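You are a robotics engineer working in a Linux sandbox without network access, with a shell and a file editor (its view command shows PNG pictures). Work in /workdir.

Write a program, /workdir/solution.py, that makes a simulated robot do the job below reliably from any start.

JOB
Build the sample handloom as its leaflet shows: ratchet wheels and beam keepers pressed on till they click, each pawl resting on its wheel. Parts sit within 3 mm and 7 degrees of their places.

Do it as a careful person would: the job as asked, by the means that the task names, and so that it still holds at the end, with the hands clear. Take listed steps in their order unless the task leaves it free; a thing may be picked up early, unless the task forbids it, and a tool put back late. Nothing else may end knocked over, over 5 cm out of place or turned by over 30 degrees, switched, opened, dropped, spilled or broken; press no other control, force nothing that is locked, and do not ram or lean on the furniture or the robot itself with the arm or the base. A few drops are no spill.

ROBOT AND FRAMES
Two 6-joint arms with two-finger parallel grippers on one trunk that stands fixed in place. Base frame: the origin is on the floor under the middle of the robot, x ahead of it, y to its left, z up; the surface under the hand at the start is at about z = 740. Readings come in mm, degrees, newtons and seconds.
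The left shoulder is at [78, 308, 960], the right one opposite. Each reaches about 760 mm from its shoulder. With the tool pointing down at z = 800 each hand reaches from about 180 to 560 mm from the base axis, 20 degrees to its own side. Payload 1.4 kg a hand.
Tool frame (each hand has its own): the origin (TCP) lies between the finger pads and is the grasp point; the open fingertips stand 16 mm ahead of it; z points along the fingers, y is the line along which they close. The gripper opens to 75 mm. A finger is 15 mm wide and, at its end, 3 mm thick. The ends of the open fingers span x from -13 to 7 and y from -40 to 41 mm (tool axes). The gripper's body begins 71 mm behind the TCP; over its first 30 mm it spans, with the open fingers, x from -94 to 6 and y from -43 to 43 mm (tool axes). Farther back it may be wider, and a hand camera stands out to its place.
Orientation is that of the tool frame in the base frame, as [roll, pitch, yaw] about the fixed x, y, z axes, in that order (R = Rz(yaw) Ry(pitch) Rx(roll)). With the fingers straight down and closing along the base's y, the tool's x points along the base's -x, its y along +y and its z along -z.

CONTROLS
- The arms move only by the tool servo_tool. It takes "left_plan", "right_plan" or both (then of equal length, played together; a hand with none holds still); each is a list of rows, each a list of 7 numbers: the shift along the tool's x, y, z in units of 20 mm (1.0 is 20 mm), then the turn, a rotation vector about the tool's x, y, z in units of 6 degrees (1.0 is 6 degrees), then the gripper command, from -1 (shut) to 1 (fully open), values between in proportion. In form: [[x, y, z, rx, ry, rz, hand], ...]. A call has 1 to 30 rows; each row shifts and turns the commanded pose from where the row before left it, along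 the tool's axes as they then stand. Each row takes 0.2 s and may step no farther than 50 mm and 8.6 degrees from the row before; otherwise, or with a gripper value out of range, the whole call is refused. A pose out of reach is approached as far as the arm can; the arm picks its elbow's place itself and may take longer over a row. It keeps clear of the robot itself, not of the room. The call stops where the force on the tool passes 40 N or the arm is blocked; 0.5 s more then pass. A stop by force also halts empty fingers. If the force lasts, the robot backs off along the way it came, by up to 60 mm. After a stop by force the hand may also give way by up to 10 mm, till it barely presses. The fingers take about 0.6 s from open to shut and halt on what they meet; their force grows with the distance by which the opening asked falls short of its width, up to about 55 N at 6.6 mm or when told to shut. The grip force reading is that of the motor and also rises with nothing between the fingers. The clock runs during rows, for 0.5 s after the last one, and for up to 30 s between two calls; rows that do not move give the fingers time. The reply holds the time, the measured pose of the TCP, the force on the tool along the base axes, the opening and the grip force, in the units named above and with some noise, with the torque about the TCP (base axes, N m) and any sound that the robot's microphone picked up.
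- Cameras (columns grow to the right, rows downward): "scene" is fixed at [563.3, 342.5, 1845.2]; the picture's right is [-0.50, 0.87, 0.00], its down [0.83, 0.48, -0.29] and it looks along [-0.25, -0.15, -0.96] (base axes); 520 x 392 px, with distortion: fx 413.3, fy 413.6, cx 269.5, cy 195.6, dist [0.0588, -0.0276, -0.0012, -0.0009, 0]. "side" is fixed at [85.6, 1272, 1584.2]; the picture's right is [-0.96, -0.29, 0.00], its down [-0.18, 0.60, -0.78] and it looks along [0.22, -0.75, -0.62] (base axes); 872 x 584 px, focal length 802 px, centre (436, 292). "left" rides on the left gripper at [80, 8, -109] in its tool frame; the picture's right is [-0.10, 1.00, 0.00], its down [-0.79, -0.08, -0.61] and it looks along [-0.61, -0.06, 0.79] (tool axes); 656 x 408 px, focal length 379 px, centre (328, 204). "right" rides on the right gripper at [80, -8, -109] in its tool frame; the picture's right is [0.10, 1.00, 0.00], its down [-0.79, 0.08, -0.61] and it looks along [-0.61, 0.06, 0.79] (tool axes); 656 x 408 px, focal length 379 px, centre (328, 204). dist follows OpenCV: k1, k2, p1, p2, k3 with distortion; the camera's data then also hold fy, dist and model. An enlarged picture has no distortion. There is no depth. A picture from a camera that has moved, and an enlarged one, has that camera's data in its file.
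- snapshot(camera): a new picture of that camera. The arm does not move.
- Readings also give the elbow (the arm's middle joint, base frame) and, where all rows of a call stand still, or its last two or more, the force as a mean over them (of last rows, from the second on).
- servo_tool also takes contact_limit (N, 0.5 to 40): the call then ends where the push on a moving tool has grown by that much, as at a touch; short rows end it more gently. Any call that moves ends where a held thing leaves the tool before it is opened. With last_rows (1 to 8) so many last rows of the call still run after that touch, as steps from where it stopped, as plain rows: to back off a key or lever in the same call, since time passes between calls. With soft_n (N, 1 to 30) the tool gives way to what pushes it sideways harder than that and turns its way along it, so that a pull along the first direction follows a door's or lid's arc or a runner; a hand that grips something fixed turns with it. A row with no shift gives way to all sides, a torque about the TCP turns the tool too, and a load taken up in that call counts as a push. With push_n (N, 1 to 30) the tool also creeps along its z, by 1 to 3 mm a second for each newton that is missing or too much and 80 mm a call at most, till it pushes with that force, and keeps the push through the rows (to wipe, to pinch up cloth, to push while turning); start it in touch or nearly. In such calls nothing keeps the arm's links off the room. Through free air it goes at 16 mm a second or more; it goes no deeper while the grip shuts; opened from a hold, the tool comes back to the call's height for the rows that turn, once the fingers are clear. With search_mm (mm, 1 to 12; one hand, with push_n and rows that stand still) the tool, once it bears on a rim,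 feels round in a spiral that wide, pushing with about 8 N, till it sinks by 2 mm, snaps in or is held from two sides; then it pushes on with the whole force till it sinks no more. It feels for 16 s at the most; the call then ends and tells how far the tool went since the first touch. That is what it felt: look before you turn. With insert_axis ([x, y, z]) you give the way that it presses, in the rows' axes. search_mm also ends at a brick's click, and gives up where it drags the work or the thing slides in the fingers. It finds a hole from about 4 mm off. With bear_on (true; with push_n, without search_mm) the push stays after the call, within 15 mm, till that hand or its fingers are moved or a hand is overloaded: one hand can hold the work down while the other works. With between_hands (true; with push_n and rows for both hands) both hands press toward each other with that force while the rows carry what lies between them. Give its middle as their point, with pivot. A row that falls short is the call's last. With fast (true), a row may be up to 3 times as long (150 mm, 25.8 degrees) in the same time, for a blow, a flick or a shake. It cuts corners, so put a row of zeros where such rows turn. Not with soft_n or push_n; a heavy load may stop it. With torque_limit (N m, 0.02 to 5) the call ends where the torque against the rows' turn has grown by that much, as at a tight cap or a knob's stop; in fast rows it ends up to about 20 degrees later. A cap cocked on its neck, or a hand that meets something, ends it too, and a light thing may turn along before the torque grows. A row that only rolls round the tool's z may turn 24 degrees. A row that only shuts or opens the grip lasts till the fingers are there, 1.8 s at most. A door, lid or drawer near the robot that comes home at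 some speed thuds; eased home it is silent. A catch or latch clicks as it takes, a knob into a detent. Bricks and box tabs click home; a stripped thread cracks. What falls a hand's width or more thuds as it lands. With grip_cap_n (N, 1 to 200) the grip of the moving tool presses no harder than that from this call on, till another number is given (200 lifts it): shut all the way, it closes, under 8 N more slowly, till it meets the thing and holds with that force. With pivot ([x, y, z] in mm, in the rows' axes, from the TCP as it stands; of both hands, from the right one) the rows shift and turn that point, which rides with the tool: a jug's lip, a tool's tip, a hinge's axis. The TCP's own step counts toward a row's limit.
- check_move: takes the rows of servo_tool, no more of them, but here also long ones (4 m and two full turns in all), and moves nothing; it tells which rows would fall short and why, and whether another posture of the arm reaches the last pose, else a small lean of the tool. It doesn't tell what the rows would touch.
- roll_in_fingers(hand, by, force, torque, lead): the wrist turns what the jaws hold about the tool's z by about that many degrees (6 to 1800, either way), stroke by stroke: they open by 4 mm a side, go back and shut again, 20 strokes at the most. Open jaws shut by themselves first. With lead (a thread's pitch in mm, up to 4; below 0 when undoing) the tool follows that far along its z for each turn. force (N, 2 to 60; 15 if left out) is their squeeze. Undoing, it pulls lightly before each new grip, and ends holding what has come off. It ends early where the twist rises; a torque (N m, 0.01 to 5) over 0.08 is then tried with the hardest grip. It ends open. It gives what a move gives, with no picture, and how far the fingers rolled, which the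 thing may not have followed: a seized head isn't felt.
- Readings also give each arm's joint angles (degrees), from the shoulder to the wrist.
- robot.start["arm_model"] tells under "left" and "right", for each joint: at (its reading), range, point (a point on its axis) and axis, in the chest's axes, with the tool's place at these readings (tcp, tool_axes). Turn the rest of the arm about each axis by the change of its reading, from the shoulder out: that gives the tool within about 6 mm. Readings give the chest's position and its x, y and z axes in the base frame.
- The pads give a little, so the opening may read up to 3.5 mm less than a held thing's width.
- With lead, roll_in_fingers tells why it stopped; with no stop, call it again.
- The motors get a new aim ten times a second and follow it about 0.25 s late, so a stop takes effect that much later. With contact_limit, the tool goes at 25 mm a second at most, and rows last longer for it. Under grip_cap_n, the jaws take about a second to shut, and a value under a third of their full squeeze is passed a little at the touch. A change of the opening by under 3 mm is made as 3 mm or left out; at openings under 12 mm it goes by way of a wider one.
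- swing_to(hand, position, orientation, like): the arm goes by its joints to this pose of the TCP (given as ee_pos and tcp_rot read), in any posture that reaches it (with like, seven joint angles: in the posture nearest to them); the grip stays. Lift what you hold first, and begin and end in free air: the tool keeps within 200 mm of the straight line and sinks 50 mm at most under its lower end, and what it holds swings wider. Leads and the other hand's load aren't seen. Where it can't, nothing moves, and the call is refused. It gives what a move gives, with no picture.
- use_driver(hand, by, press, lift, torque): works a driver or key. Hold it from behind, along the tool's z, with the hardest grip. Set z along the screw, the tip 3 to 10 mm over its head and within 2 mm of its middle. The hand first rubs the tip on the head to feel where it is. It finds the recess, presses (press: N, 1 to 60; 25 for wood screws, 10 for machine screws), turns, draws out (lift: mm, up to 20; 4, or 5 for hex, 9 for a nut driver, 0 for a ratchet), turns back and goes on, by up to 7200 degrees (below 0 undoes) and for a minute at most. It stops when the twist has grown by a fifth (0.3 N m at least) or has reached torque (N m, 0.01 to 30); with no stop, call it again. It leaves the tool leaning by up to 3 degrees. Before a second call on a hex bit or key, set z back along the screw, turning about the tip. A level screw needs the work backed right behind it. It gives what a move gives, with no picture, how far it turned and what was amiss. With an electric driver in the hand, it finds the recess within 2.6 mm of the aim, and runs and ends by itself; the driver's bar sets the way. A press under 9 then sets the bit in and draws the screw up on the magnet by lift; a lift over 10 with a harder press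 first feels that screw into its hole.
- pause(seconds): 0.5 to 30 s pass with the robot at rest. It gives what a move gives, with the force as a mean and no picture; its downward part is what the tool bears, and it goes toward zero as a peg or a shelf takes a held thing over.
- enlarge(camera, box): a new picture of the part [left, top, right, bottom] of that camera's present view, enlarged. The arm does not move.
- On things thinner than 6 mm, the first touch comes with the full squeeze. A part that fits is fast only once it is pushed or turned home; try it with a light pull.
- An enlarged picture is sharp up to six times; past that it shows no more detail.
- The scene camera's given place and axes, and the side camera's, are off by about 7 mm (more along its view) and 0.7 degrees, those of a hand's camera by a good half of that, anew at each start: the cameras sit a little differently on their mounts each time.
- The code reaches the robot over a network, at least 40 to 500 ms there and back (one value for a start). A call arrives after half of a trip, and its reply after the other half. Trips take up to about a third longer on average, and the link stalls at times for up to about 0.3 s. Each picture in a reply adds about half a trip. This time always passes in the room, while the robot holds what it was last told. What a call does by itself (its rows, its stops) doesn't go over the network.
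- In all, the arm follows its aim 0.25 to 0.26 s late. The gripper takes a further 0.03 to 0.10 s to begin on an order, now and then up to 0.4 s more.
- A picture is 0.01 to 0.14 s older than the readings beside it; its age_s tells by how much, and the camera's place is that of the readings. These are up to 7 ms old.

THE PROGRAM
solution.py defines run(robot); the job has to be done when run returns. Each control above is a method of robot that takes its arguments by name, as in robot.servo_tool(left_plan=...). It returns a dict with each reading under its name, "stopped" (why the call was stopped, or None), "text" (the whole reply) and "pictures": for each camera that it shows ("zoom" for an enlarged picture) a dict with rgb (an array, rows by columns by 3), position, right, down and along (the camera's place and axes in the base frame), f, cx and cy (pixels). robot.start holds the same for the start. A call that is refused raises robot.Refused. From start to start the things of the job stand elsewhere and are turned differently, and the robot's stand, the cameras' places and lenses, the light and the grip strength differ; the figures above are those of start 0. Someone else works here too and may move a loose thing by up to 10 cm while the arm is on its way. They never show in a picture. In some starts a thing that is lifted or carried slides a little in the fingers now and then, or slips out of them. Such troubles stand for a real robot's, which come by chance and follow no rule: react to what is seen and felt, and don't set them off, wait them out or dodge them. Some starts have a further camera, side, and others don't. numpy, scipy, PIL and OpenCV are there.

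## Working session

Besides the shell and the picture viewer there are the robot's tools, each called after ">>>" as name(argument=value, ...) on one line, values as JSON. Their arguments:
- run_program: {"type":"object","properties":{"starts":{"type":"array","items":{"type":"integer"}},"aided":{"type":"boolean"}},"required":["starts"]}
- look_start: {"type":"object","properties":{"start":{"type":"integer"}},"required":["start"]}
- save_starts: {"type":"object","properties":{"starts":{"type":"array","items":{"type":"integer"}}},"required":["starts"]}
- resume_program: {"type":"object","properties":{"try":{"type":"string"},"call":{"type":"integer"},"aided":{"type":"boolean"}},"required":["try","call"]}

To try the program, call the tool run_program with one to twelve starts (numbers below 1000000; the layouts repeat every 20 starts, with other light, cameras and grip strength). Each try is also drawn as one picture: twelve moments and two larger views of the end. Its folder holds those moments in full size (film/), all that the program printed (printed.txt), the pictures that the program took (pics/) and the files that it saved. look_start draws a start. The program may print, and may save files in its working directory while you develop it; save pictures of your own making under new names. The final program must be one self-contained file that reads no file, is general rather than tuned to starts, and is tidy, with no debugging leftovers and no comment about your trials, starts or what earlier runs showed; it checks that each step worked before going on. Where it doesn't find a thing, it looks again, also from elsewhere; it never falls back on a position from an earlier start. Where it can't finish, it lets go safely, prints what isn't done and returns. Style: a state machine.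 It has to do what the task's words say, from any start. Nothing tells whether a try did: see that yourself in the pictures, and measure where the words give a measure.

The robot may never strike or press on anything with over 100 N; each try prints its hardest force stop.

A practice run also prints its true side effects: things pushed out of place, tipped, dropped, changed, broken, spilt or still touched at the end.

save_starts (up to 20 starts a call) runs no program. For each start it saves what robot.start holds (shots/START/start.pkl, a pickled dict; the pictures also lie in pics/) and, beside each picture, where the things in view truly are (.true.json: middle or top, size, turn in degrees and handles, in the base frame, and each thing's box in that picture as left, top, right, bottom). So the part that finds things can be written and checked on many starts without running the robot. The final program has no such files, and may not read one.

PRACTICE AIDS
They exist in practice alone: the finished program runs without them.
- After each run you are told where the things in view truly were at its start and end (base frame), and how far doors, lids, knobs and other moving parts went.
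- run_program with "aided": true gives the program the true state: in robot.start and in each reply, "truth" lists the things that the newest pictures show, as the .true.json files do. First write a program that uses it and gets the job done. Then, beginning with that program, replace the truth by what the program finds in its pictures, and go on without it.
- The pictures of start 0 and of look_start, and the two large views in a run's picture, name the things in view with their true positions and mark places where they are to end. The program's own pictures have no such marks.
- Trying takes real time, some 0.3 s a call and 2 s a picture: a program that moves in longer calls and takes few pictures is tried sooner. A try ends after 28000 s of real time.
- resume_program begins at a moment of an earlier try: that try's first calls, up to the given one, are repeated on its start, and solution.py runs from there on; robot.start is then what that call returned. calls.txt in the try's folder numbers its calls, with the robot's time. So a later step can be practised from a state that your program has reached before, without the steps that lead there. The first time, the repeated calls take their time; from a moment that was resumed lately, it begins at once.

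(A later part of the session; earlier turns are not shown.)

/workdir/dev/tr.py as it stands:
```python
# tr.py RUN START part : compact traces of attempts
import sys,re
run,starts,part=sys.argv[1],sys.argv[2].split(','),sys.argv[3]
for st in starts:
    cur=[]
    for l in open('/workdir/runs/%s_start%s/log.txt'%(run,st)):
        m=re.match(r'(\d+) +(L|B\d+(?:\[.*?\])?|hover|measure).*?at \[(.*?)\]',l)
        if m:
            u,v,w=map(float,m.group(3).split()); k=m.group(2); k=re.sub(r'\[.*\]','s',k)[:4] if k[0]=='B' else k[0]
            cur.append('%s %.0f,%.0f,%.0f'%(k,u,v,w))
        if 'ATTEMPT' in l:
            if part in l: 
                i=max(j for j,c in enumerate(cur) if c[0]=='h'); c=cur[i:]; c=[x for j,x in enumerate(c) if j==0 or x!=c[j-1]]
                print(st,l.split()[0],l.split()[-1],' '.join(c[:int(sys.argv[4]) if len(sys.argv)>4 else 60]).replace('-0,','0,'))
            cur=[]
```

```bash
cd /workdir && cat src/g_world.py
```

```text
# ---------------------------------------------------------------- what is where

class World:
    """The arms and the things as far as they are known, and the ways of looking at them."""

    def __init__(self, robot):
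        self.robot = robot
        self.arms = [Arm(robot, name) for name in ('left', 'right')]
        self.trunk = Thing('trunk', TRUNK, pose())
        self.things = [Thing('table', SHAPES['table'], flat(0, 0, TABLE)), self.trunk, Thing('shoulders', SHOULDERS, pose())]
        self.overhead = camera_pose(robot.start['pictures']['scene'])
        self.built, self.anchors = {}, {}

    def named(self, name):
        return [t for t in self.things if t.name == name]

    @property
    def base(self):
        return self.named('base')[0]

    @property
    def holders(self):
        return [t for t in self.things if t.name in FLOORS]

    def riders(self, holder):
        return [holder] + [t for t in self.things if t.holder is holder]

    def other(self, arm):
        return next(a for a in self.arms if a is not arm)

    def nearest(self, point):
        return min(self.arms, key=lambda arm: np.linalg.norm(arm.nominal[:3, 3] - point))

    def holder_under(self, part):
        """The tray or base that a part lies on, if any."""
        return next((t for t in self.holders
                     if (np.abs(apply(inv(t.T) @ part.T, part.shape.middle) - t.shape.middle)
                         < (t.shape.high - t.shape.low) / 2)[:2].all()), None)

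    def build_in(self, part, seat):
        self.built[part], part.T, part.holder = seat, self.base.T @ seat, self.base

    def bodies(self):
        return [t for arm in self.arms for t in arm.body()]

    def mover(self, arm, opening=None):
        things = self.things + self.other(arm).body()
        return Mover(arm, things, max(arm.opening, arm.asked) if opening is None else opening, arm.load, arm.grip)

    def travel(self, arm, q):
        arm.watching = False
        arm.play(self.mover(arm).rows(arm.aim, q))
        if apart(arm.tool, arm.aimed)[0] > 12:
            arm.aim = arm.q

    def reach(self, arm, tool):
        """Takes the tool from anywhere to a pose in free air."""
        arm.local = np.eye(4)
        q = arm.joints(tool)
        if not np.isfinite(strain(q)):
            raise Setback('out of reach')
        self.travel(arm, q)

    def park(self, arm):
        arm.local = np.eye(4)
        if np.abs(arm.aim - arm.parked).max() > 1:
            self.travel(arm, arm.parked)

    def zoomed(self, camera, T, point=None, size=None):
        """A view from a camera at T: all of it, or the part that is size mm high round a point."""
        whole = View(self.robot.start['pictures'][camera], T)
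        middle, extent = whole.size / 2, whole.size
        if point is not None:
            middle, depth = whole.project(point)
            extent = whole.size * np.clip(size * whole.f / depth / whole.size[1], 1 / 6, 1)
        corner = np.clip(middle - extent / 2, 0, whole.size - extent)
        reply = self.robot.enlarge(camera=camera, box=np.r_[corner, corner + extent].round().astype(int).tolist())
        return View(reply['pictures']['zoom'], T)

    def sliding(self, holder, shift, degrees):
        return Freedom(self.riders(holder), apply(holder.T, holder.shape.middle), (shift, shift, 0), (0, 0, degrees))

    def unseen(self, things):
        """All that may hide some things from above."""
        return [t for t in self.things if t not in things] + self.bodies()

    def locate(self, view, holder, centre, span, yaws):
        """Looks for a tray, the base or the leaflet, with what it holds, up to span from centre."""
        things, level, options = self.riders(holder), TABLE - holder.shape.low[2], []
        group, known = [(t.shape, inv(holder.T) @ t.T) for t in things], self.unseen(things)

        def put(T):
            for thing, (_, local) in zip(things, group):
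                thing.T = T @ local
        taken = [apply(t.T, t.shape.middle) for t in self.holders if t is not holder]
        found = [T for _, T in hunt(view, group, known, (*centre, level), span, 8, yaws, 24)
                 if all(np.linalg.norm((apply(T, holder.shape.middle) - point)[:2]) > 200 for point in taken)]
        before = holder.T
        for T in found[:4]:
            put(hunt(view, group, known, T[:3, 3], (60, 60), 4, heading(T) + np.arange(-8, 9, 2), 1)[0][1])
            fit = Fit([view], things, known + things, [Freedom(things, holder.T[:3, 3], (8, 8, 0), (0, 0, 2)),
                                                       Freedom(things, holder.T[:3, 3], (0, 0, 6), (0.6, 0.6, 0))], 24)
            if fit.support[holder] > 0.4:
                options.append((fit.score, flat(*holder.T[:2, 3], level, heading(holder.T))))
        put(max(options, key=lambda option: option[0], default=(0, before))[1])
        if not options:
            raise Setback(f'the {holder.name} is not to be seen')

    def survey(self):
        """Finds the big things in the picture from above, and that camera's true pose with them."""
        del self.things[3:]
        whole = self.zoomed('scene', self.overhead)
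        for name, yaws in (('fittings tray', range(0, 360, 8)), ('base', range(0, 180, 8)),
                           ('frame tray', range(0, 360, 8)), ('leaflet', range(-48, 49, 8))):
            holder = Thing(name, SHAPES[name], pose())
            self.things += [holder] + [Thing(kind, SHAPES[kind], T, holder) for kind, T in PACKING.get(name, [])]
            self.locate(whole, holder, (520, 250), (350, 750), yaws)
        views = [whole] + [self.zoomed('scene', self.overhead, apply(t.T, t.shape.middle), 380) for t in self.holders]
        big, middle = self.holders + self.named('leaflet'), self.base.T[:3, 3]
        freedoms = [Freedom(views + self.things[3:], middle, (12, 12, 0), (0, 0, 0.7)),
                    Freedom(views, middle, (0, 0, 10), (0.7, 0.7, 0))]
        Fit(views, big + [self.trunk], self.things + self.bodies(), freedoms + [self.sliding(t, 4, 1) for t in big], 64)
        self.overhead, self.anchors = whole.T, {t: t.T for t in self.holders}

    def refit(self, holder):
        """Looks from above where a tray or the base stands now."""
        for _ in range(2):
            view = self.zoomed('scene', self.overhead, apply(holder.T, holder.shape.middle), 420)
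            fit = Fit([view], self.riders(holder), self.things + self.bodies(), [self.sliding(holder, 5, 1.5)], 48)
            self.anchors[holder] = holder.T
            if fit.support[holder] > 0.6:
                return
            self.locate(self.zoomed('scene', self.overhead), holder, holder.T[:2, 3], (250, 250),
                        heading(holder.T) + np.arange(-64, 65, 8))

    def vantage(self, arm, point, bearing, slope, distance):
        """The tool pose from which the hand's camera sees a point past the fingers; bearing is from the arm's foot."""
        x, y = point[:2] - arm.nominal[:2, 3]
        R = turn(Z, math.degrees(math.atan2(y, x)) + bearing) @ turn(Y, slope - 69) @ DOWN
        return pose(point - R @ (distance * turn(Y, -21) @ Z + arm.mount[:3, 3]), R)

    @staticmethod
    def find_mount(arm, pictures):
        """Finds where the camera sits on the hand by the fingers in some of its pictures."""
        fingers, nominal = [Thing('finger', shape, T[0]) for shape, T in hand_pieces(pose()[None], arm.opening)[:3]], arm.nominal_mount
        for spread in (1, 2):
            views = [View(picture, nominal) for picture in pictures]
            freedom = Freedom(views, nominal[:3, 3], spread * np.array((2.7, 2.7, 7)), 0.25, nominal[:3, :3])
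            if min(Fit(views, fingers[:2], fingers, [freedom], 64 * spread ** 2).support.values()) > 0.65:
                arm.mount = views[0].T
                return

    def calibrate(self, arm):
        """Finds an arm's errors by how its camera sees the things from several sides."""
        tray = self.named('frame tray' if arm.side > 0 else 'fittings tray')[0]
        near, far, pictures = apply(tray.T, tray.shape.middle), self.base.T[:3, 3], []
        shots = [(0.5, 0, 55), (0.0, 0, 75), (0.2, 75, 65), (0.2, -75, 65), (1.0, 0, 50), (0.4, 45, 45), (0.4, -45, 45),
                 (0.0, 0, 40)]
        for share, bearing, slope in shots:
            qs = arm.joints(np.array([self.vantage(arm, near + share * (far - near), bearing, slope, d) for d in (400, 450, 500)]))
            qs = qs[np.isfinite(strain(qs))]
            lower = arm.joints(shifted(arm.links(qs)[3], (20, 0, -45)))
            qs = qs[self.mover(arm).room(np.where(np.isfinite(lower), lower, qs)) > 15] if len(qs) else qs
            if len(qs):
                self.travel(arm, qs[0])
                pictures.append(self.robot.snapshot(camera=arm.name)['pictures'][arm.name])
                self.find_mount(arm, pictures)
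                view = View(pictures[-1], arm.tool @ arm.mount)
                riding = self.riding(arm, view)
                seen = self.holders + [t for t in self.things if t.name.endswith(('side', 'beam'))]
                fit = Fit([view], seen, self.things + riding.members[1:] + self.other(arm).body(), [riding], 100, 150)
                if fit.share(seen) > 0.5:
                    arm.learn(view.T, riding.basis @ fit.spread @ riding.basis.T)
        if len(arm.sightings) < 3 or arm.mount is arm.nominal_mount:
            raise Setback(f'the {arm.name} camera does not show the things')

    @staticmethod
    def riding(arm, view):
        """The freedom of a hand's camera, with all that rides with it."""
        freedom = Freedom([view] + arm.body()[:3] + ([arm.load] if arm.load else []), arm.tool[:3, 3], 1, 1)
        freedom.basis = arm.camera_doubt()
        return freedom.since(arm.camera(arm.q, arm.errors))

    def watch(self, arm, point, things, eye, slopes=(12, 25, 38, 52, 68)):
        """Brings a free hand to where its camera shows some things round a point, from another side than an eye."""
        arm.local, arm.watching, options = np.eye(4), False, []
        stands = itertools.product(range(-100, 101, 20), slopes, (250, 320, 400, 480, 560, 640))
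        qs = arm.joints(np.array([self.vantage(arm, point, *stand) for stand in stands]))
        qs = qs[strain(qs) < 2]
        qs = qs[self.mover(arm, OPEN).room(qs, 24.0) > 23] if len(qs) else qs
        points = [apply(t.T, t.shape.points) for t in things]
        points = [p[np.argsort(np.linalg.norm(p - point, axis=1))[:360:8]] for p in points]
        screens, sight = self.things + self.other(arm).body(), unit(point - eye)
        for q in qs:
            lens = (arm.links(q)[3, 0] @ arm.mount)[:3, 3]
            seen = [(cast(lens, p - lens, screens, lambda t: t.shape.fringe)[0] > 0.997).mean() + 0.02 for p in points]
            across = np.linalg.norm(np.cross(unit(point - lens), sight))
            options.append((seen[0] * np.mean(seen[1:] or 1) * across / (1 + strain(q) + np.abs(q - arm.aim).max() / 200), q))
        if options:
            self.travel(arm, max(options, key=lambda option: option[0])[1])
            arm.watching = True
            if arm.asked < OPEN:
                arm.jaws(OPEN)

    def show(self, point, thing, eye=None):
        """Has one hand watch a thing round a point, with the other one parked. Tells which, if either can."""
        for arm in (self.nearest(point), self.other(self.nearest(point))):
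            self.park(self.other(arm))
            self.watch(arm, point, [thing], self.overhead[:3, 3] if eye is None else eye, (35, 45, 55, 68))
            if arm.watching:
                return arm
        return None

    def play(self):
        """Puts the built parts back in their seats, and tells their freedoms in them."""
        axes, freedoms = self.base.T[:3, :3], []
        for part, seat in self.built.items():
            part.T = self.base.T @ seat
            freedoms.append(Freedom([part], part.T[:3, 3], *PLAY[part.name.split()[-1]], axes))
        rocking = [t for t in self.built if not t.name.endswith(('side', 'post', 'heddle'))]
        return freedoms + [Freedom(rocking, self.base.T[:3, 3], (0, 1.5, 0), 0, axes)]

    @staticmethod
    def slipping(arm, slack):
        """Puts a hand's load flush with the pads, and tells its freedom to slide on them by about slack mm."""
        tool, slipped = arm.tool, untwist(arm.grip @ inv(arm.flush), np.zeros(3)) * (1, 0, 1, 0, 1, 0)
        arm.load.T = tool @ twist(slipped, np.zeros(3)) @ arm.flush
        along_x, _, along_z = slack + 0.012 * np.ptp(apply(arm.grip, arm.load.shape.corners), axis=0)
        return Freedom([arm.load], tool[:3, 3], (along_x, 0.4, along_z), (0.5, 2 * slack, 0.5), tool[:3, :3])

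    def look(self, arm, parts=(), freedoms=(), starts=12, close=None, slack=1.5):
        """Fits the trays, the loom, the hand's load and some more parts to a picture from the hand.

        The part close is also looked at from above, and by the other hand if that is watching."""
        views, other = [View(self.robot.snapshot(camera=arm.name)['pictures'][arm.name], arm.tool @ arm.mount)], self.other(arm)
        riding, steady = self.riding(arm, views[0]), [*self.holders, *self.built]
        placing = [riding] + [self.sliding(t, 1.5, 0.4).since(self.anchors[t]) for t in self.holders]
        if close:
            field = apply(close.T, close.shape.middle), close.shape.reach + 170
            views.append(self.zoomed('scene', self.overhead, *field))
            if other.watching:
                views.append(self.zoomed(other.name, other.tool @ other.mount, *field))
                placing.append(self.riding(other, views[-1]))
        freedoms = [*placing, *freedoms, *self.play()] + ([self.slipping(arm, slack)] if arm.load else [])
        parts = list(dict.fromkeys(filter(None, [*parts, *steady, arm.load])))
        scene = self.things + riding.members[1:4] + arm.body()[3:] + other.body()
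        fit = Fit(views, parts, scene, freedoms, starts, 160)
        seen = sum(fit.count[t] for t in steady)
        if fit.share(steady) < 0.58 and seen > 30:
            for freedom in placing:
                freedom.basis = 3 * freedom.basis
            fit = Fit(views, parts, scene, freedoms, 64, 160)
        if close:
            self.anchors.update({t: t.T for t in self.holders if fit.shares(t, 50).get(views[1], 0) > 0.6})
        elif fit.share(steady) > 0.65 and seen > 120 and arm.unfamiliar:
            arm.learn(views[0].T, riding.basis @ fit.spread[:6, :6] @ riding.basis.T)
        for seeing, view in zip((arm, other), views[::2]):
            seeing.local = view.T @ inv(seeing.camera(seeing.q, seeing.errors))
        if arm.load:
            arm.grip = inv(arm.tool) @ arm.load.T
        return fit


class Search:
    """Finds a part anew that is not where it was thought to be."""

    TILE, LIKELY, SURE = 240.0, 0.45, 0.6

    def __init__(self, world, part, misses):
        """misses holds the points at which it was found before, to no avail."""
        self.world, self.part, self.shape, self.misses = world, part, part.shape, misses
        self.known, self.last = [t for t in world.things if t is not part], part.T
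        self.middle = np.r_[apply(part.T, self.shape.middle)[:2], TABLE + 15]

    def doubt(self, point):
        """Grows for each miss at a point, and far from the trays, the base and where the part was last."""
        far = min(np.linalg.norm(point - self.middle), *(t.shape.depth(apply(inv(t.T), [point]))[0] for t in self.world.holders))
        return 0.08 * sum(np.linalg.norm(point - miss) < 12 for miss in self.misses) + max(far - 50, 0) / 400

    def from_above(self, point, size):
        for arm in self.world.arms:
            self.world.park(arm)
        view = self.world.zoomed('scene', self.world.overhead, point, size)
        view.screens = self.world.bodies()
        return view

    def from_hand(self, point, size, eye=None):
        arm = self.world.show(point, Thing(self.part.name, self.shape, pose(point - self.shape.middle)), eye)
        if not arm:
            return None
        self.world.look(arm, starts=24)
        view = self.world.zoomed(arm.name, arm.tool @ arm.mount, point, size)
        view.screens = arm.body()[:3]
        return view

    def guesses(self, seeing, centre):
        """The likeliest poses at which the part lies round centre, with their scores."""
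        view = seeing(centre, self.TILE + 2.2 * self.shape.reach)
        if not view:
            return
        clues = Clues(view, self.known, self.shape, centre, 0.55 * self.TILE)
        for R in attitudes(self.part.name, False):
            chart = clues.chart(R)
            ray, height = clues.ray(chart), -((self.shape.corners - self.shape.middle) @ R[2]).min()
            point = view.eye + ray * (min(cast(view.eye, ray[None], self.known)[0][0], 2000) + height / min(ray[2], -0.1))
            if np.linalg.norm(point - centre) < self.TILE:
                yield chart.max() - self.doubt(point), pose(point - R @ self.shape.middle, R)

    def candidates(self, views, point):
        """Some poses round a point, unlike each other, that agree with the views."""
        shape, span = self.shape, 21 + self.shape.reach / 8
        clues = [Clues(view, self.known, shape, point, 1.5 * span) for view in views]
        grid = point + span * np.array(list(itertools.product(np.linspace(-1, 1, 19), repeat=3)))
        grid = grid[grid[:, 2] > TABLE + 3]
        cells, Rs, found, poses = [c.cells(grid) for c in clues], attitudes(self.part.name, True), [], []
        for R in Rs[np.argsort([-clues[0].chart(R).max() for R in Rs])[:400]]:
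            scores = sum(c.chart(R)[where] for c, where in zip(clues, cells))
            found.append((scores.max(), pose(grid[scores.argmax()] - R @ shape.middle, R)))
        for _, T in sorted(found, key=lambda option: -option[0]):
            if len(poses) < 10 and all(shape.depth(apply(inv(T) @ other, shape.corners)).max() > 3 for other in poses):
                poses.append(T)
        return poses

    def freedom(self):
        half = (self.shape.high - self.shape.low) / 2
        return Freedom([self.part], apply(self.part.T, self.shape.middle), 2.5, 180 / np.sqrt(half @ half - half ** 2), self.part.T[:3, :3])

    def polish(self, views, T, jolt=0.0):
        """Fits the part to the views, from about the pose T. Tells how well it fits and rests on things, and its pose."""
        part, cameras = self.part, [view.T for view in views]
        part.T = T
        self.freedom().move(jolt * np.ones(6))
        fit = Fit(views, [part], self.world.things, [self.freedom()] + [Freedom([v], v.eye, 0.8, 0) for v in views[1:]], 16, 140)
        shares = [(marks.trust > 0.55).sum() / (len(marks.trust) + 8) for marks in fit.marks if len(marks.trust) > 8]
        for view, camera in zip(views, cameras):
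            view.T = camera
        gap = Obstacles(self.known).room([(self.shape, part.T[None])], 30.0)[0]
        return sum(shares) / max(len(shares), 2) - max((gap - 2) / 25, (-gap - 2) / 10, 0), part.T

    def identify(self, views, guess):
        """The best of the poses round a guess, with its score."""
        options = [self.polish(views, T) for T in [guess] + self.candidates(views, apply(guess, self.shape.middle))]
        rng = np.random.default_rng(0)
        for k in range(18):
            options.sort(key=lambda option: -option[0])
            options.append(self.polish(views, options[k % 3][1], rng.normal(size=6) * (k > 2)))
        score, T = max(options, key=lambda option: option[0])
        return score - self.doubt(apply(T, self.shape.middle)), T

    def examine(self, guess):
        """Looks at a place from above, and with a hand from two sides."""
        point, size, self.part.T = apply(guess, self.shape.middle), 2 * self.shape.reach + 80, guess
        views = [self.from_above(point, size)]
        for _ in range(2):
            views += filter(None, [self.from_hand(point, size, views[-1].eye)])
        return self.identify(views, guess) if len(views) > 1 else (0.0, guess)

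    def run(self):
        """Looks round where the part was last, then all over the table, and at last with the hands. Tells whether it found it."""
        world, across = self.world, unit(np.cross(self.world.overhead[:3, 0], Z))
        tiles = [self.middle + self.TILE * (i * across + j * np.cross(across, Z)) for i in range(-5, 6) for j in range(-5, 6)]
        tiles = sorted((p for p in tiles if p[0] > 80 and np.linalg.norm(p - world.nearest(p).nominal[:3, 3]) < 720),
                       key=lambda p: np.linalg.norm(p - self.middle))
        best, tried = (0.0, self.last), []
        guesses = [(np.inf, self.last)] if self.last[2, 3] < TABLE + 130 else []
        for seeing, centres in ((self.from_above, tiles[:1]), (self.from_above, tiles[1:]), (self.from_hand, tiles[:9])):
            guesses += [guess for centre in centres for guess in self.guesses(seeing, centre)]
            enough = len(tried) + (3 if len(centres) == 1 else 4)
            for score, T in sorted(guesses, key=lambda guess: -guess[0]):
                point = apply(T, self.shape.middle)
                fresh = all(np.linalg.norm(point - other) > 20 for other in tried)
                if fresh and score >= self.LIKELY and len(tried) < enough and best[0] < self.SURE + 0.1:
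                    tried.append(point)
                    best = max(best, self.examine(T), key=lambda option: option[0])
            if best[0] > self.SURE:
                break
        self.part.T = best[1] if best[0] > self.SURE else self.last
        return best[0] > self.SURE
```

```bash
cd /workdir && python3 dev/tr.py 047 29,32 rail 70 | cut -c1-900; echo; python3 dev/tr.py 047 20,23,31,34 rail 70 | cut -c1-700
```

```text
29 412 False h -4,1,46 L -3,0,43 L -3,1,42 L -4,2,40 B4 -1,0,36 L -2,0,35 L -2,-1,35 B4 -2,-2,34 B4 -1,-2,34 L -1,-3,37 L -1,-1,39 B4 0,-2,36 B4s 1,-4,34 B4s 2,-4,34 B4s 1,-5,34 B4s 2,-6,34 B4s 1,-6,34 B4s 2,-7,35 B4s 1,-9,35 B4s 2,-11,36 B5s 3,-8,33 B5s 3,-7,32 B8 4,-8,30 B8 4,-8,29 B4s 3,-8,30 B4s 3,-7,30 B4s 4,-7,30 B4s 3,-5,30 B4s 4,-4,31 B4s 4,-1,31 B4s 4,0,31 B4s 4,0,31 B4s 4,1,31 B5s 4,0,29 B8 4,-4,27 L 3,-5,29 L 1,-4,29 B4 3,-4,28 B4s 4,-4,28 B4s 5,-4,27 B4s 6,-4,28 B5s 6,-4,27 B5s 3,-4,22 B8 1,1,16 L 0,2,17 B8 1,2,17 B4 0,2,18 B4s 0,3,18 B4s 0,2,18 B4s -1,2,18 B4s -2,3,18 B4s -3,2,18 B5s -2,3,18 B5s -2,2,17 B8 -1,3,16 B8 0,3,16 B4s 5,1,19 B4s 6,1,20 B5s 7,0,20 B5s 6,1,18 B8 4,2,16
29 444 True h 3,0,47 L 3,0,41 L 3,0,39 L 3,0,38 L 4,0,34 L 3,-1,32 L 4,0,30 L 3,0,27 L 4,0,23 L 3,0,20 L 3,0,18 L 3,0,17 B4 2,0,17 B4 2,0,17 B4s 0,0,16 B4s 0,0,17 B4s -2,-1,14 B4s -2,0,13 B5s -2,0,13 B5s -1,-1,3 B8 -1,0,-1 L 0,0,-0 B8 0,0,-1 B8 0,0,-1
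29 526 False h 4,1,46 L 4,0,41 L 4,1,41 L 4,0,38 L 4,-1,36 B4 2,0,35 B4 1,1,35 B4s 1,0,35 B4s 2,-1,35 B4s 2,-3,35 B4s 2,-4,35 B4s 2,-5,35 B4s 2,-6,36 B4s 1,-7,37 B4s 0,-10,37 B5s -1,-10,35 B5s -1,-11,35 B8 -2,-10,34 B8 -3,-10,34 B4s -2,-10,35 B4s -4,-8,34 B4s -4,-6,35 B4s -4,-5,35 B4s -5,-3,36 B4s -5,4,35 B5s -4,5,31 B8 -5,5,30 B8 -4,5,30 B4s -4,4,31 B4s -3,4,31 B4s -3,3,31 B4s -3,2,31 B4s -3,0,31 B4s -3,0,31 B4s -3,-2,31 B4s -3,-3,31 B4s -3,-4,31 B4s -2,-5,32 B5s -3,-3,31 B5s -3,-3,30 B8 -4,-2,30
29 577 False h 4,1,47 L 4,-1,42 L 3,0,40 L 4,0,38 L 3,0,35 L 4,0,34 B4 -1,0,25 L 1,0,19 L 2,0,19 L 2,0,18 L 3,0,18 B4 1,1,17 B4s 0,1,17 B4s -1,1,16 B4s -3,2,16 B4s -4,2,16 B5s -3,2,16 B5s -3,2,17 B8 -2,2,16 B4s -1,1,17 B4s -1,2,18 B4s 0,0,18 B4s 1,0,18 B5s 0,0,17 B5s 0,1,17 B8 -1,1,16 B8 -2,2,15 B4s -2,1,16 B4s -3,2,16 B4s -4,1,16 B4s -4,1,17 B5s -3,2,16 B5s -3,1,16 B8 -2,1,15
29 608 False h 3,-1,44 L 4,0,42 L 4,0,41 L 4,0,38 L 3,0,37 B4 -2,-1,29 L 1,0,26 L 1,0,25 B4 -2,-1,19 L 1,-1,19 B4 -1,-2,19 B4s -2,-1,19 B4s -3,-1,18 B4s -5,-2,18 B4s -6,-1,18 B5s -6,-1,18 B5s -8,-1,17 B8 -8,-1,17
29 670 True h 3,1,46 L 4,-1,42 L 3,0,41 L 4,0,38 L 4,-1,37 B4 3,-1,36 B4 3,0,35 B4s 3,0,35 B4s 3,-1,35 B4s 3,-2,35 B4s 3,-3,35 B4s 3,-4,36 B4s 2,-6,36 B4s 2,-7,36 B4s 2,-7,37 B4s 3,-9,37 B4s 2,-11,37 B5s 1,-11,36 B8 0,-10,35 B8 0,-10,35 B8 -1,-10,35 B4s 0,-9,36 B4s 0,-8,36 B4s -1,-7,36 B4s -2,-5,36 B4s -2,-4,36 B4s -2,-2,36 B4s -2,0,37 B4s -2,2,37 B4s -2,6,37 B4s -3,6,33 B4s -3,6,30 B5s -5,5,20 B5s -5,5,19 B8 -5,3,18 B8 -5,2,18 L -3,0,21 L 4,-1,23 B4 2,-1,18 B4s 1,0,17 B4s -2,0,17 B4s -2,-1,15 B4s -2,-1,14 B5s -1,-1,13 B5s -3,-2,1 B8 -1,-2,-0 B8 -1,-2,-1
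32 335 False h -3,0,45 L -4,0,41 L -4,0,39 L -4,1,36 L -3,0,34 L -3,0,32 L -3,0,29 L -4,0,25 L -4,0,22 L -3,0,19 L -3,0,18 B4 -3,-1,18 B4s -2,-1,18 B4s 0,-1,17 B4s 0,-2,17 B4s 1,-2,17 B5s 0,-3,17 B5s 1,-4,17 B8 0,-5,16 B4s 0,-4,16 B4s -1,-5,17 B4s -1,-4,17 B4s -2,-4,16 B5s -1,-4,16 B5s -1,-5,16 B8 0,-5,15 B8 -1,-5,15 B4s 0,-4,15 B4s 1,-5,15 B4s 1,-4,15 B4s 2,-4,15 B4s 2,-5,15 B4s 3,-4,15 B5s 2,-4,15 B5s 1,-4,15 B8 1,-4,14 B8 1,-4,13
32 371 True h 4,0,46 L 5,-2,43 L 3,0,40 L 4,0,38 L 4,1,37 B4 0,0,34 L 3,-1,33 L 3,0,31 L 4,-1,27 L 4,0,23 L 4,-1,21 L 4,1,19 L 4,0,18 B4 3,0,18 B4 3,0,18 B4s 1,0,18 B4s -1,0,17 B4s -1,0,16 B4s -1,0,15 B5s -1,-1,14 B5s -3,0,11 B8 -2,-3,7 L -1,0,4 L 0,0,3 L -1,0,1 B8 -2,-1,0
32 442 False h 4,0,47 L 5,0,43 L 4,0,40 L 4,0,38 L 4,0,36 B4 4,0,35 B4 4,1,35 B4s 3,0,36 B4s 3,-1,35 B4s 3,-2,36 B4s 2,-2,35 B4s 2,-5,35 B4s 2,-6,36 B4s 2,-8,36 B4s 1,-10,36 B5s 1,-10,35 B8 0,-10,34 B4s 0,-10,35 B4s 0,-8,35 B4s 0,-6,34 B4s 0,-5,35 B4s -1,-3,35 B4s 0,-3,34 B4s 0,-2,34 B4s 0,0,34 B4s 0,1,34 B4s -1,3,34 B4s -2,11,33 B5s -10,12,21 B5s -11,12,20 B8 -12,10,18 B8 -11,11,18 B8 -11,10,18
32 501 False h 4,0,46 L 5,-1,42 L 4,0,40 L 4,0,38 L 4,0,36 B4 4,1,35 B4 4,0,35 B4s 3,-1,36 B4s 3,-2,36 B4s 3,-3,36 B4s 2,-5,36 B4s 2,-7,36 B4s 2,-8,36 B4s 1,-9,37 B4s 1,-11,36 B5s 0,-11,35 B8 -1,-11,34 B8 -1,-10,34 B4s -1,-10,34 B4s 0,-9,34 B4s 0,-8,34 B4s 0,-7,34 B4s -1,-5,34 B4s -1,-4,34 B4s -1,-3,34 B4s -1,-2,34 B4s -1,2,34 B4s -1,4,34 B4s -1,5,34 B4s -2,10,33 B5s -3,9,31 B8 -3,9,30 B4s -3,7,30 B4s -3,5,30 B4s -3,2,30 B4s -3,0,31 B4s -3,0,31 B4s -4,-3,31 B4s -5,-4,31 B4s -5,-5,32 B4s -5,-7,31 B4s -6,-8,30 B5s -14,-5,19 B5s -14,-5,18 B8 -14,-2,18 B8 -14,-1,18
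32 545 False h 3,0,47 L 5,0,43 L 3,0,39 L 3,0,38 L 4,0,36 B4 4,1,36 B4 4,2,36 B4s 3,1,36 B4s 3,0,36 B4s 2,-1,36 B4s 2,-2,35 B4s 2,-3,36 B4s 1,-6,36 B4s 1,-7,37 B4s 1,-8,37 B4s 1,-11,37 B5s -1,-11,35 B8 -2,-10,34 B8 -2,-11,34 B4s -1,-9,35 B4s -2,-7,35 B4s -2,-6,34 B4s -2,-5,34 B4s -2,-4,35 B4s -2,-3,34 B4s -2,-2,34 B4s -2,0,34 B4s -2,1,34 B4s -2,3,34 B4s -2,5,34 B4s -2,11,33 B5s -12,13,22 B5s -12,12,20 B8 -13,11,18
32 574 False h 2,-1,46 L 4,0,41 L 5,0,39 L 5,0,38 L 4,0,36 L 4,0,36 B4 4,1,36 B4s 4,0,36 B4s 4,-2,36 B4s 3,-3,36 B4s 3,-4,36 B4s 3,-6,36 B4s 2,-7,36 B4s 1,-10,36 B5s 0,-13,35 B8 -1,-12,34
32 626 False h 5,1,46 L 4,0,43 L 4,0,42 L 4,0,38 L 2,0,35 L 2,0,35 B4 2,1,34 B4 2,2,34 B4s 1,2,34 B4s 2,1,34 B4s 1,-1,34 B4s 1,-2,34 B4s 0,-3,35 B4s 0,-5,35 B4s 0,-7,36 B4s -1,-9,36 B5s -4,-8,32 B5s -3,-7,32 B8 -4,-6,31 B4s -3,-5,30 B4s -3,-4,29 B4s -3,-3,29 B4s -3,-2,29 B4s -3,0,29 B4s -3,0,29 B4s -4,1,29 B4s -4,2,29 B5s -4,0,29 B8 -4,0,28 B8 -4,0,28 B4s -4,-1,29 B4s -4,-3,29 B4s -4,-4,29 B4s -4,-5,29 B4s -4,-7,29 B4s -4,-9,30 B4s -4,-9,29 B5s -4,-9,29 B8 -5,-8,28
32 679 True h 4,0,46 L 3,0,43 L 3,0,40 L 4,0,37 L 4,0,36 B4 3,0,36 B4 3,0,35 B4s 3,-1,35 B4s 3,-2,35 B4s 3,-2,36 B4s 2,-3,36 B4s 2,-4,36 B4s 2,-5,36 B4s 1,-9,36 B4s 0,-12,37 B5s -1,-12,35 B8 -1,-10,34 B4s -1,-10,34 B4s -1,-8,34 B4s -2,-8,34 B4s -2,-7,34 B4s -2,-6,34 B4s -2,-5,34 B4s -2,-4,34 B4s -2,-2,34 B4s -2,0,34 B4s -2,9,34 B4s -2,12,32 B5s -10,13,22 B5s -10,12,21 B8 -11,11,18 L 0,4,18 L 1,3,13 L 0,2,9 L 0,2,7 L 0,2,4 L 0,2,1 L 0,2,-0 B8 0,4,-1 B8 0,6,-1

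20 351 False h -4,1,45 L -3,0,43 L -4,1,41 L -3,0,38 L -3,0,37 B4 -2,-1,36 B4 -3,-1,36 B4 -2,-1,36 B4s -2,-1,36 B4s -2,-2,36 B4s -1,-2,36 B4s -2,-3,36 B4s -1,-3,36 B4s -2,-5,37 B4s -2,-6,37 B4s -2,-8,37 B4s -2,-9,38 B5s -1,-8,36 B8 -1,-8,36 B8 0,-8,35 B4s 0,-8,35 B4s 0,-6,36 B4s -1,-6,36 B4s -1,-5,36 B4s -1,-3,36 B4s 0,-1,37 B4s -1,0,37 B4s 0,1,37 B4s 1,7,36 B4s 2,6,34 B4s 1,7,32 B5s 2,7,34 B8 3,6,34 B4s 2,6,35 B4s 3,6,35 B4s 3,5,35 B4s 3,2,35 B4s 2,0,35 B4s 3,0,36 B4s 2,-1,36 B4s 3,-2,37 B4s 2,-3,36 B4s 3,-5,37 B4s 3,-11,37 B5s 3,-10,32 B5s 3,-8,32 B8 3,-8,31 B8 3,-7,31
20 382 True h 3,1,47 L 3,0,42 L 3,0,41 L 4,1,38 L 3,0,35 L 3,0,32 L 4,0,30 L 3,0,26 L 3,0,22 L 3,0,20 L 4,0,18 B4 2,0,18 B4 3,0,18 B4s 1,1,17 B4s -2,2,16 B4s -2,1,15 B4s -2,0,14 B5s -2,2,14 B5s -1,1,6 B8 0,2,0 L 0,2,0 B8 0,2,-0
20 430 True h 2,0,46 L 3,1,45 L 5,1,44 L 3,0,40 B4 -2,-1,34 L 1,1,31 L 2,0,30 L 2,0,28 B4 -2,-1,22 L 0,0,19 L 1,0,18 L 2,-1,17 L 2,-1,15 L 2,-1,14 B8 0,-1,0 L 0,0,1 B8 0,-1,-0 B8 0,-2,-0
23 443 True h 3,0,45 L 5,-2,42 L 5,-1,39 L 3,0,37 L 4,-1,34 L 3,0,31 L 3,0,29 L 3,0,26 L 3,0,22 L 4,-1,20 L 3,0,18 L 4,0,17 B4 3,-1,17 B4 2,-2,17 B4s 1,-4,17 B4s 0,-4,17 B4s -1,-3,16 B4s -2,-4,16 B5s -1,-4,16 B5s -1,-4,17 B8 0,-4,17 B8 0,-3,17 B4s 0,-2,18 B4s 1,-2,17 B5s 0,-2,17 B8 -1,-3,16 B4s -1,-2,15 B4s -2,-2,14 B4s -3,-2,14 B5s -2,-1,14 B5s -3,-1,10 B8 -2,-2,5 L -1,0,3 L 0,0,1 L 0,1,1 B8 -2,1,0
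23 515 False h 3,0,46 L 4,0,43 L 4,0,40 L 3,0,38 L 4,0,36 L 3,1,35 B4 3,1,35 B4s 3,0,35 B4s 2,-1,35 B4s 2,-2,35 B4s 2,-3,35 B4s 2,-5,36 B4s 2,-6,36 B4s 1,-7,36 B4s 0,-10,37 B5s -1,-10,34 B5s -1,-10,35 B8 -2,-8,34 B8 -2,-7,33 B4s -1,-6,34 B4s -1,-5,34 B4s -2,-4,34 B4s -2,-2,34 B4s -2,-1,34 B4s -2,0,34 B4s -2,1,33 B4s -3,5,32 B4s -3,10,31 B5s -10,10,22 B5s -10,10,21 B8 -11,9,19 B8 -11,9,18
23 550 True h -4,-1,46 L -3,0,42 L -3,0,39 L -5,0,35 L -3,0,34 L -2,0,32 L -3,0,30 L -3,0,25 L -4,0,23 L -4,0,20 L -4,0,19 B4 -4,1,18 B4s -3,1,18 B4s -2,1,18 B4s 0,1,17 B4s 2,1,17 B4s 2,2,17 B4s 3,1,14 B5s 3,1,13 B5s 3,0,2 B8 2,0,-1 L 3,-1,0 B8 2,-2,-1 B8 2,-2,-2
31 488 True h -4,1,46 L -4,0,42 L -4,0,40 L -3,0,38 L -3,0,35 L -3,0,32 L -4,0,30 L -4,0,26 L -3,1,24 B4 -1,-1,20 L -2,1,18 L -3,0,17 L -3,0,17 B4 -2,-1,17 B4 -1,0,16 B4s 1,-2,15 B4s 2,-1,13 B5s 2,-1,13 B5s 2,-2,6 B8 0,-2,-0 L 0,-1,-0 L 0,-1,-1 B8 1,-1,-2
31 585 False h 3,-1,45 L 4,-1,41 L 4,0,38 L 3,0,36 L 3,1,36 L 4,0,36 B4 4,-1,35 B4s 4,-3,36 B4s 4,-4,35 B4s 4,-4,36 B4s 4,-5,36 B5s 3,-6,35 B5s 4,-8,34 B8 2,-7,33 B8 2,-7,31 B4s 2,-6,32 B4s 2,-5,32 B4s 1,-5,32 B4s 1,-1,32 B4s 1,-1,33 B4s 0,0,33 B4s 0,1,33 B4s -1,2,33 B4s -1,4,33 B4s -1,7,31 B4s -2,7,27 B5s -4,5,21 B5s -4,5,20 B8 -5,4,19 L -4,2,22 L 2,2,21 B4 0,2,18 B4s 0,2,18 B4s -1,2,18 B5s -1,2,18 B5s -1,3,18 B8 0,3,18 B8 0,2,17 B8 1,2,17 B4s 2,1,18 B4s 3,1,18 B4s 4,1,18 B5s 3,1,17 B5s 3,0,17 B8 2,0,16 B8 2,0,16 B8 1,1,17 B4s -1,1,16 B4s -1,0,16 B4s -2,0,16 B4s -3,0,16 B5s -2,-1,15 B5s -1,-2,10 B8 0,-2,9 B8 0,-2,8 B8 0,-2,8
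31 622 True h 4,0,47 L 4,0,43 L 4,0,40 L 4,0,38 L 4,1,37 B4 0,-2,32 L 3,-2,27 L 3,0,27 L 3,-1,25 B4 1,-2,19 L 4,-1,18 L 3,-1,18 B4 3,-2,18 B4 2,-2,17 B4s 1,-2,18 B4s 0,-3,17 B4s -1,-2,17 B4s -3,-2,16 B4s -2,-2,14 B5s -2,-2,14 B5s -1,-2,6 B8 0,-3,-1 L 1,-2,0 B8 1,-3,-1 B8 0,-3,-1
34 411 True h -3,0,45 L -3,0,41 L -3,0,39 L -4,0,36 L -4,0,34 L -4,0,32 L -3,0,29 L -3,0,25 L -4,0,22 L -4,0,19 L -3,0,18 L -3,2,17 B4 -2,2,17 B4 -3,2,18 B4s -2,1,18 B4s -1,1,18 B4s 2,1,16 B4s 2,2,14 B5s 1,2,13 B5s 2,-1,9 B8 0,-1,3 L 1,0,0 L 1,0,-0 L 2,0,-0 B8 1,0,-1
34 500 False h 4,0,47 L 5,1,42 L 4,-1,40 L 3,-1,38 L 4,1,37 B4 3,4,34 L 4,3,34 B4 3,5,33 B4 3,6,34 B4s 2,6,34 B4s 2,5,34 B4s 2,3,34 B4s 2,1,35 B4s 2,-1,36 B4s 2,-2,36 B4s 1,-3,36 B4s 1,-4,37 B4s 0,-8,38 B4s 0,-9,38 B4s 0,-11,39 B5s -1,-8,34 B5s -1,-7,34 B8 -1,-5,32 B8 -1,-4,32 B4s -1,-4,34 B4s -1,-2,34 B4s -1,-1,34 B4s -1,1,34 B4s -2,2,33 B4s -2,3,33 B4s -2,6,33 B5s -2,6,31 B8 -3,5,30 B8 -3,4,30 B4s -3,2,31 B4s -3,1,31 B4s -3,0,31 B4s -3,-2,31 B4s -3,-3,31 B4s -3,-4,31 B4s -3,-6,32 B4s -3,-8,33 B4s -3,-8,32 B4s -3,-9,32 B5s -3,-7,29 B8 -3,-6,28 B8 -3,-4,28 B8 -3,-3,28
34 557 True h 2,0,45 L 4,0,42 L 5,0,39 L 4,0,38 L 3,0,36 L 4,0,36 B4 3,2,34 B4 3,3,34 B4 -2,4,25 L 1,1,21 L 2,1,20 L 4,1,18 L 4,0,18 B4 4,2,16 B4 3,3,16 B4s 3,3,16 B4s 2,2,16 B4s 2,3,16 B4s 1,2,15 B4s 0,2,15 B4s 0,2,15 B4s -1,2,15 B5s 1,3,16 B5s 0,3,16 B8 2,4,16 B8 1,3,15 B4s 2,3,17 B5s 2,3,16 B8 1,4,15 B8 2,4,16 B4s 0,2,15 B4s 0,3,15 B4s 0,2,15 B4s -1,2,14 B4s -2,2,14 B4s -2,2,12 B5s 0,2,12 B5s -3,3,-1 B8 -1,3,-2
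```

```bash
cd /workdir && python3 dev/tr.py 047 22,26,31,32,36 heddle 60 | cut -c1-620; echo; python3 dev/tr.py 047 21,22,26,29,31,32 beam 40 | cut -c1-330; grep -h ATTEMPT runs/047_*/log.txt | awk '{k=$3" "$NF; if($4!="True"&&$4!="False")k=$3" "$4" "$NF; c[k]++} END{for(k in c)print k,c[k]}' | sort
```

```text
22 1445 False h 4,3,84 L 3,2,79 L 3,3,77 L 3,4,75 L 4,3,74 L 5,3,74 B4 3,1,72 B4 3,2,73 B4 0,-3,66 L 0,0,67 B4 0,0,66 B4 0,0,66 B4s -3,2,66 B4s -5,2,66 B4s -7,3,66 B4s -8,2,66 B4s -8,3,66 B4s -9,2,66 B4s -10,3,66 B5s -8,3,66 B5s -6,2,66 B8 -5,2,65 B8 -4,2,65 B4s -3,2,66 B4s -3,-1,66 B4s -4,-4,66 B4s -3,-6,66 B4s -3,-6,67 B4s -3,-8,66 B4s -3,-9,66 B5s -2,-7,66 B5s -3,-4,67 B8 -3,1,67 B4s -2,2,69 B4s 1,1,69 B4s 5,2,69 B4s 7,3,69 B4s 10,3,70 B5s 10,4,69 B8 7,5,68 B8 7,6,68 B8 6,7,68 B4s 7,8,70 B4s 6,12,69 B5s 7,13,69 B8 8,12,68 B8 7,12,68 B4s 2,12,67 B4s 2,13,66 B4s 0,14,66 B4s -1,14,66 B4s -5,13,66 B4s -8,14,65 B4s
22 1486 True h 3,-3,83 L 4,-4,78 L 4,-3,77 L 4,-2,75 L 5,0,74 L 5,-1,74 B4 4,1,73 B4 4,2,73 B4s 2,3,74 B4s 0,4,73 B4s -2,5,73 B4s -5,5,73 B4s -11,2,67 B5s -10,1,66 B5s -9,0,66 B8 -7,0,65 B8 -7,-1,66 L -5,-2,68 L 3,-1,68 B4 -1,0,66 B4s -5,1,64 B4s -8,0,60 B5s -9,1,58 B5s -9,-1,45 B8 -4,-4,23 L 0,-2,12 L 0,-1,8 L 0,0,5 L -1,0,3 L 0,0,1 B8 0,0,-0 B8 0,0,-0
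26 1331 False h -3,4,84 L -4,6,82 L -3,3,78 L -3,3,76 L -3,4,74 L -3,3,73 B4 -1,-1,68 L 0,3,67 L -1,3,65 L -1,7,65 B4 -1,6,65 B4 -1,7,65 B4s 6,8,66 B4s 7,8,66 B4s 8,9,66 B4s 9,9,66 B4s 10,9,66 B5s 10,9,66 B5s 9,10,66 B8 7,10,65 B8 5,10,65 B4s 4,10,66 B4s 4,8,66 B4s 3,5,66 B4s 3,4,66 B4s 4,1,66 B4s 4,0,66 B4s 3,-1,66 B4s 4,-2,66 B4s 4,-3,66 B5s 3,1,65 B5s 2,4,67 B8 2,10,67 B8 2,11,68 B4s 0,11,69 B4s -1,11,69 B4s -4,12,69 B4s -5,12,69 B4s -13,12,69 B5s -13,12,68 B8 -8,13,68 B8 -7,13,68
26 1370 True h 4,3,84 L 3,5,80 L 4,4,77 L 4,3,74 L 3,2,74 L 4,3,74 B4 4,1,73 B4s 2,1,73 B4s -1,-1,72 B4s -6,-1,68 B5s -8,-1,67 B5s -8,-1,66 B8 -5,-2,65 B8 -5,-1,65 L -3,-2,69 L 4,-1,69 B4 2,-4,67 B4s -1,-6,64 B4s -6,-6,60 B5s -8,-6,57 B5s -6,-6,48 B8 -4,-6,35 L -1,-2,24 L 0,-1,14 B8 1,-4,4 L 0,-1,1 L 0,0,-0 L 1,0,-0 B8 1,-1,-1
31 1676 False h 2,-4,83 L 3,-3,79 L 3,-2,77 L 3,-3,74 L 4,-2,74 L 4,-1,73 B4 2,-1,72 B4 1,0,72 B4s -7,-2,68 B5s -8,-2,67 B5s -8,-3,66 B8 -6,-3,66 B8 -6,-4,66 L -6,-4,69 L 3,-5,69 B4 0,-6,67 B4s -3,-7,67 B4s -6,-7,67 B4s -8,-6,67 B4s -8,-7,66 B4s -9,-7,67 B4s -10,-7,66 B5s -9,-7,67 B5s -8,-9,67 B8 -6,-11,66 B8 -4,-11,66 B4s -3,-9,67 B4s -3,-5,67 B4s -3,-4,67 B4s -3,-3,68 B4s -3,-2,68 B4s -4,-1,68 B4s -4,0,68 B4s -3,0,68 B4s -5,1,66 B4s -5,1,64 B4s -6,2,63 B5s -7,-2,56 B5s -6,-3,47 B8 -6,-5,35 L -3,-4,26 B8 -4,-5,21 L -2,-5,20 B8 -2,-5,19 B8 -3,-5,18 B8 -2,-5,18 B4s -2,-4,19 B4s -1,-5,18 B4s 0,-5,18 B4s 0,-4,18 B4s
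31 1707 True h -4,2,84 L -3,4,81 L -3,4,78 L -4,2,74 L -4,2,73 B4 -2,1,73 B4 -4,0,73 B4s -2,-1,73 B4s 1,-4,68 B5s 6,-5,60 B5s 6,-5,49 B8 2,-6,33 L 0,-3,19 L 0,-1,12 L 0,0,6 L 0,0,4 L 0,0,1 L 0,0,1 B8 0,-1,-1 B8 0,-1,-1 B8 -1,-1,-1
32 1633 False h 4,-2,84 L 3,-3,79 L 3,-3,77 L 4,-3,75 L 4,-3,72 L 7,-3,72 L 8,-4,72 B4 8,-1,71 B4 8,0,71 B4s 6,1,72 B4s 3,1,72 B4s 2,0,72 B4s 0,0,72 B4s -1,0,72 B4s -2,0,72 B4s -4,1,72 B4s -16,0,71 B5s -12,2,71 B5s -12,3,71 B8 -10,5,71 B8 -9,6,71 B4s -6,7,72 B4s -4,7,72 B4s -4,8,72 B4s 1,8,72 B4s 9,11,72 B5s 15,14,71 B8 11,16,70 B8 11,15,70
32 1668 False h 3,2,84 L 4,4,78 L 3,3,75 L 4,4,74 L 7,3,74 L 8,2,73 B4 8,2,73 B4 8,1,73 B4s 7,0,73 B4s -3,2,67 B5s -5,2,67 B5s -7,4,67 B8 -4,4,66 B8 -4,5,66 L -4,5,69 L 2,5,68 B4 0,8,67 B4s -1,9,66 B4s -2,10,67 B4s -4,10,66 B4s -5,9,66 B4s -7,10,66 B4s -8,10,66 B4s -9,10,66 B5s -8,11,66 B5s -8,12,66 B8 -5,12,66 B8 -2,13,66
32 1708 True h 5,-3,85 L 4,-2,80 L 4,-3,78 L 3,-3,75 L 6,-3,73 L 7,-3,73 B4 7,-1,73 B4 7,1,73 B4s 7,2,73 B4s 3,1,73 B4s 1,1,72 B4s 0,0,72 B4s -9,2,67 B5s -9,2,67 B5s -10,1,66 B8 -8,2,66 L -6,0,68 L 2,1,67 B4 2,3,66 B4s -6,5,59 B5s -6,6,57 B5s -8,7,49 B8 -6,7,40 L 0,4,28 L 0,2,18 L 1,2,9 L 0,0,4 L 0,0,2 L 0,0,1 B8 0,2,-0 B8 0,3,-0 B8 1,4,-0
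36 1506 False h -4,3,85 L -4,4,80 L -4,3,77 L -3,4,74 L -6,4,74 L -8,4,74 B4 -8,3,73 B4 -8,2,73 B4s -7,2,73 B4s -5,1,72 B4s 6,-1,67 B5s 7,2,65 B5s 7,1,66 B8 7,2,65 L 5,2,67 L -3,3,67 B4 -2,4,66 B4s 0,5,66 B4s 0,6,66 B4s 2,7,65 B4s 4,7,65 B4s 5,8,65 B4s 8,9,65 B4s 9,9,64 B5s 8,11,66 B8 6,12,66 B8 4,12,65 B4s 2,10,66 B4s 2,9,66 B4s 2,6,66 B4s 2,4,66 B4s 1,2,66 B4s 2,1,66 B4s 1,-1,67 B4s 2,-2,67 B4s 2,-3,67 B4s 3,-4,67 B4s 3,-4,68 B4s 3,-5,67 B5s 1,-1,65 B5s 1,4,67 B8 1,9,67 B8 1,11,68 B4s 0,11,69 B4s -1,11,69 B4s -4,11,69 B4s -7,10,70 B4s -16,14,70 B5s -15,14,69 B8 -12,14,68
36 1540 True h -3,-2,84 L -4,-2,82 L -4,-4,78 L -4,-4,76 L -4,-2,75 B4 -2,-1,72 B4 -2,0,72 B4 -2,1,72 B4s 5,0,67 B5s 7,1,67 B5s 7,-1,66 B8 5,-2,66 L 4,-1,68 L -4,-1,69 B4 3,-2,62 B4s 6,0,57 B5s 7,0,56 B5s 8,0,48 B8 5,0,33 L 0,1,22 L 0,1,13 L -1,0,9 B8 2,0,-0 L 1,0,0 B8 1,0,-1 B8 1,-1,-1

21 428 True h 0,1,51 L 0,2,48 L -1,1,46 L 0,1,43 L 0,0,41 L 0,0,38 L 0,0,36 L 1,1,33 L 0,1,31 L 0,0,28 L -1,0,26 L 0,-1,22 L 0,0,17 L 0,0,10 L 0,0,6 L 0,-1,4 L -1,0,1 L 0,0,1 B8 0,-1,-0
21 482 True h 0,0,52 L 0,0,47 L 0,0,45 L 0,0,42 L 0,0,40 L -1,1,37 L 0,-1,34 L 0,0,31 L 0,0,30 L 0,1,28 L 0,0,27 B4 -2,-2,19 L -1,-1,12 L 0,-1,8 L 0,0,4 L 0,0,2 L 0,0,0 L 0,0,-0 B8 -1,0,-1 B8 -1,0,-2
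22 609 True h 0,1,52 L -1,1,48 L 0,0,47 L 0,1,46 L 0,1,43 B4 2,-2,38 L 0,1,35 L 1,0,34 L 1,1,32 L 0,0,30 B4 1,-2,25 L 1,1,24 L 0,1,22 B8 1,-3,10 L -1,0,5 L 1,0,5 L 0,1,3 B8 1,-2,-1 L 1,-1,0 B8 1,-2,-1 B8 0,-2,-1
22 663 True h 0,1,52 L 0,1,48 L 0,0,45 L -1,0,43 L 1,0,40 L 0,0,37 L 0,1,36 L -1,-1,33 L 0,-1,29 L 0,-1,26 L 0,0,24 L 1,0,21 L 0,0,16 L 0,1,8 L 0,0,5 L 0,0,3 L -1,0,0 L 1,0,-0 B8 0,-1,-2 B8 0,-2,-2
26 452 True h 1,0,52 L 0,2,50 L -1,1,48 L 0,0,44 L 0,0,42 B4 2,-2,37 L 0,0,35 L 0,1,35 B4 3,-2,31 L 2,1,30 L 1,1,28 B4 1,1,26 L 0,0,24 L -1,1,23 B8 2,-4,14 L 1,0,8 L 0,1,7 B8 2,-2,-0 L -1,0,-0 B8 0,-1,-1 B8 0,-1,-2
26 508 True h 1,-1,51 L 0,1,49 L 0,0,46 L 0,0,43 L 0,0,40 L 0,0,38 L 0,1,35 L 0,0,33 L 0,0,31 L 0,0,28 L 0,-1,26 L -1,0,22 L 0,0,18 L 0,-1,10 L 0,0,6 L 0,-1,4 L 0,0,1 B8 -2,0,-1
29 721 True h 0,-1,51 L 0,1,49 L 0,0,46 L 0,0,44 B4 1,-4,40 L 0,-2,38 L 0,-2,36 L 0,-1,34 L 0,1,31 L 0,0,28 L 0,0,27 L -1,0,25 B8 2,-4,14 L 0,-2,8 L 0,-1,6 L 0,-1,3 L 1,0,0 L 0,0,0 B8 2,-1,-1
29 776 True h 0,0,52 L 0,1,51 L 0,0,48 L 0,1,46 L 0,0,44 B4 -3,-3,39 L -2,-1,38 L 0,0,37 B4 -4,-4,31 L -2,1,31 L 0,0,30 B4 -1,-2,26 L 0,-1,25 L 0,0,23 B8 -3,-3,13 L -1,-2,8 L 0,-1,7 B8 -2,-3,-1 L 0,-2,1 B8 -1,-3,-2 B8 0,-3,-1
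31 674 True h 0,1,52 L 0,1,47 L 0,2,45 L -1,0,41 L -1,0,40 L -1,0,37 L 0,0,35 L 1,0,31 L 0,1,29 L 0,1,27 L 1,1,25 L 0,1,21 L 0,0,17 L 0,0,9 L 0,0,5 L 0,0,2 L 0,0,0 B8 1,-1,-1 B8 2,-1,-1
31 733 True h 0,1,52 L 1,1,46 L 0,0,44 L 0,-1,40 L 0,0,38 L 0,0,36 L 0,0,34 L 0,0,31 L 0,1,28 L 0,0,25 L 0,0,24 L 0,0,21 L 0,0,15 L 0,0,8 L 0,0,4 L 0,0,2 L 0,0,0 L 1,0,0 B8 0,-1,-1
32 728 True h 1,0,51 L 0,0,47 L 0,0,45 L 0,0,42 L -1,0,40 L 0,0,37 L 1,0,34 L 1,0,31 L 0,0,28 L 0,0,27 L 0,0,24 L 0,0,20 L 0,0,15 L 0,0,8 L 0,0,4 L 0,0,2 L 0,0,1 L 0,0,1 B8 0,0,1
32 780 True h 0,0,52 L 1,0,48 L 0,0,46 L 0,-1,43 L -1,0,40 L 1,0,38 L 0,0,35 L 0,0,33 L 1,0,31 L 0,0,28 L 0,1,26 L 0,0,21 L 0,0,18 L 0,-1,11 L 0,-1,7 L 0,0,4 L 0,0,0 L 0,0,-0 B8 0,0,-1
cloth beam True 12
heddle False 6
heddle True 8
keeper False 1
keeper True 35
pawl False 1
pawl True 16
pinned side False 1
pinned side True 12
plain side False 3
plain side True 12
post False 2
post True 24
rail False 14
rail True 24
shuttle False 1
shuttle True 8
warp beam True 11
wheel False 1
wheel True 20
```

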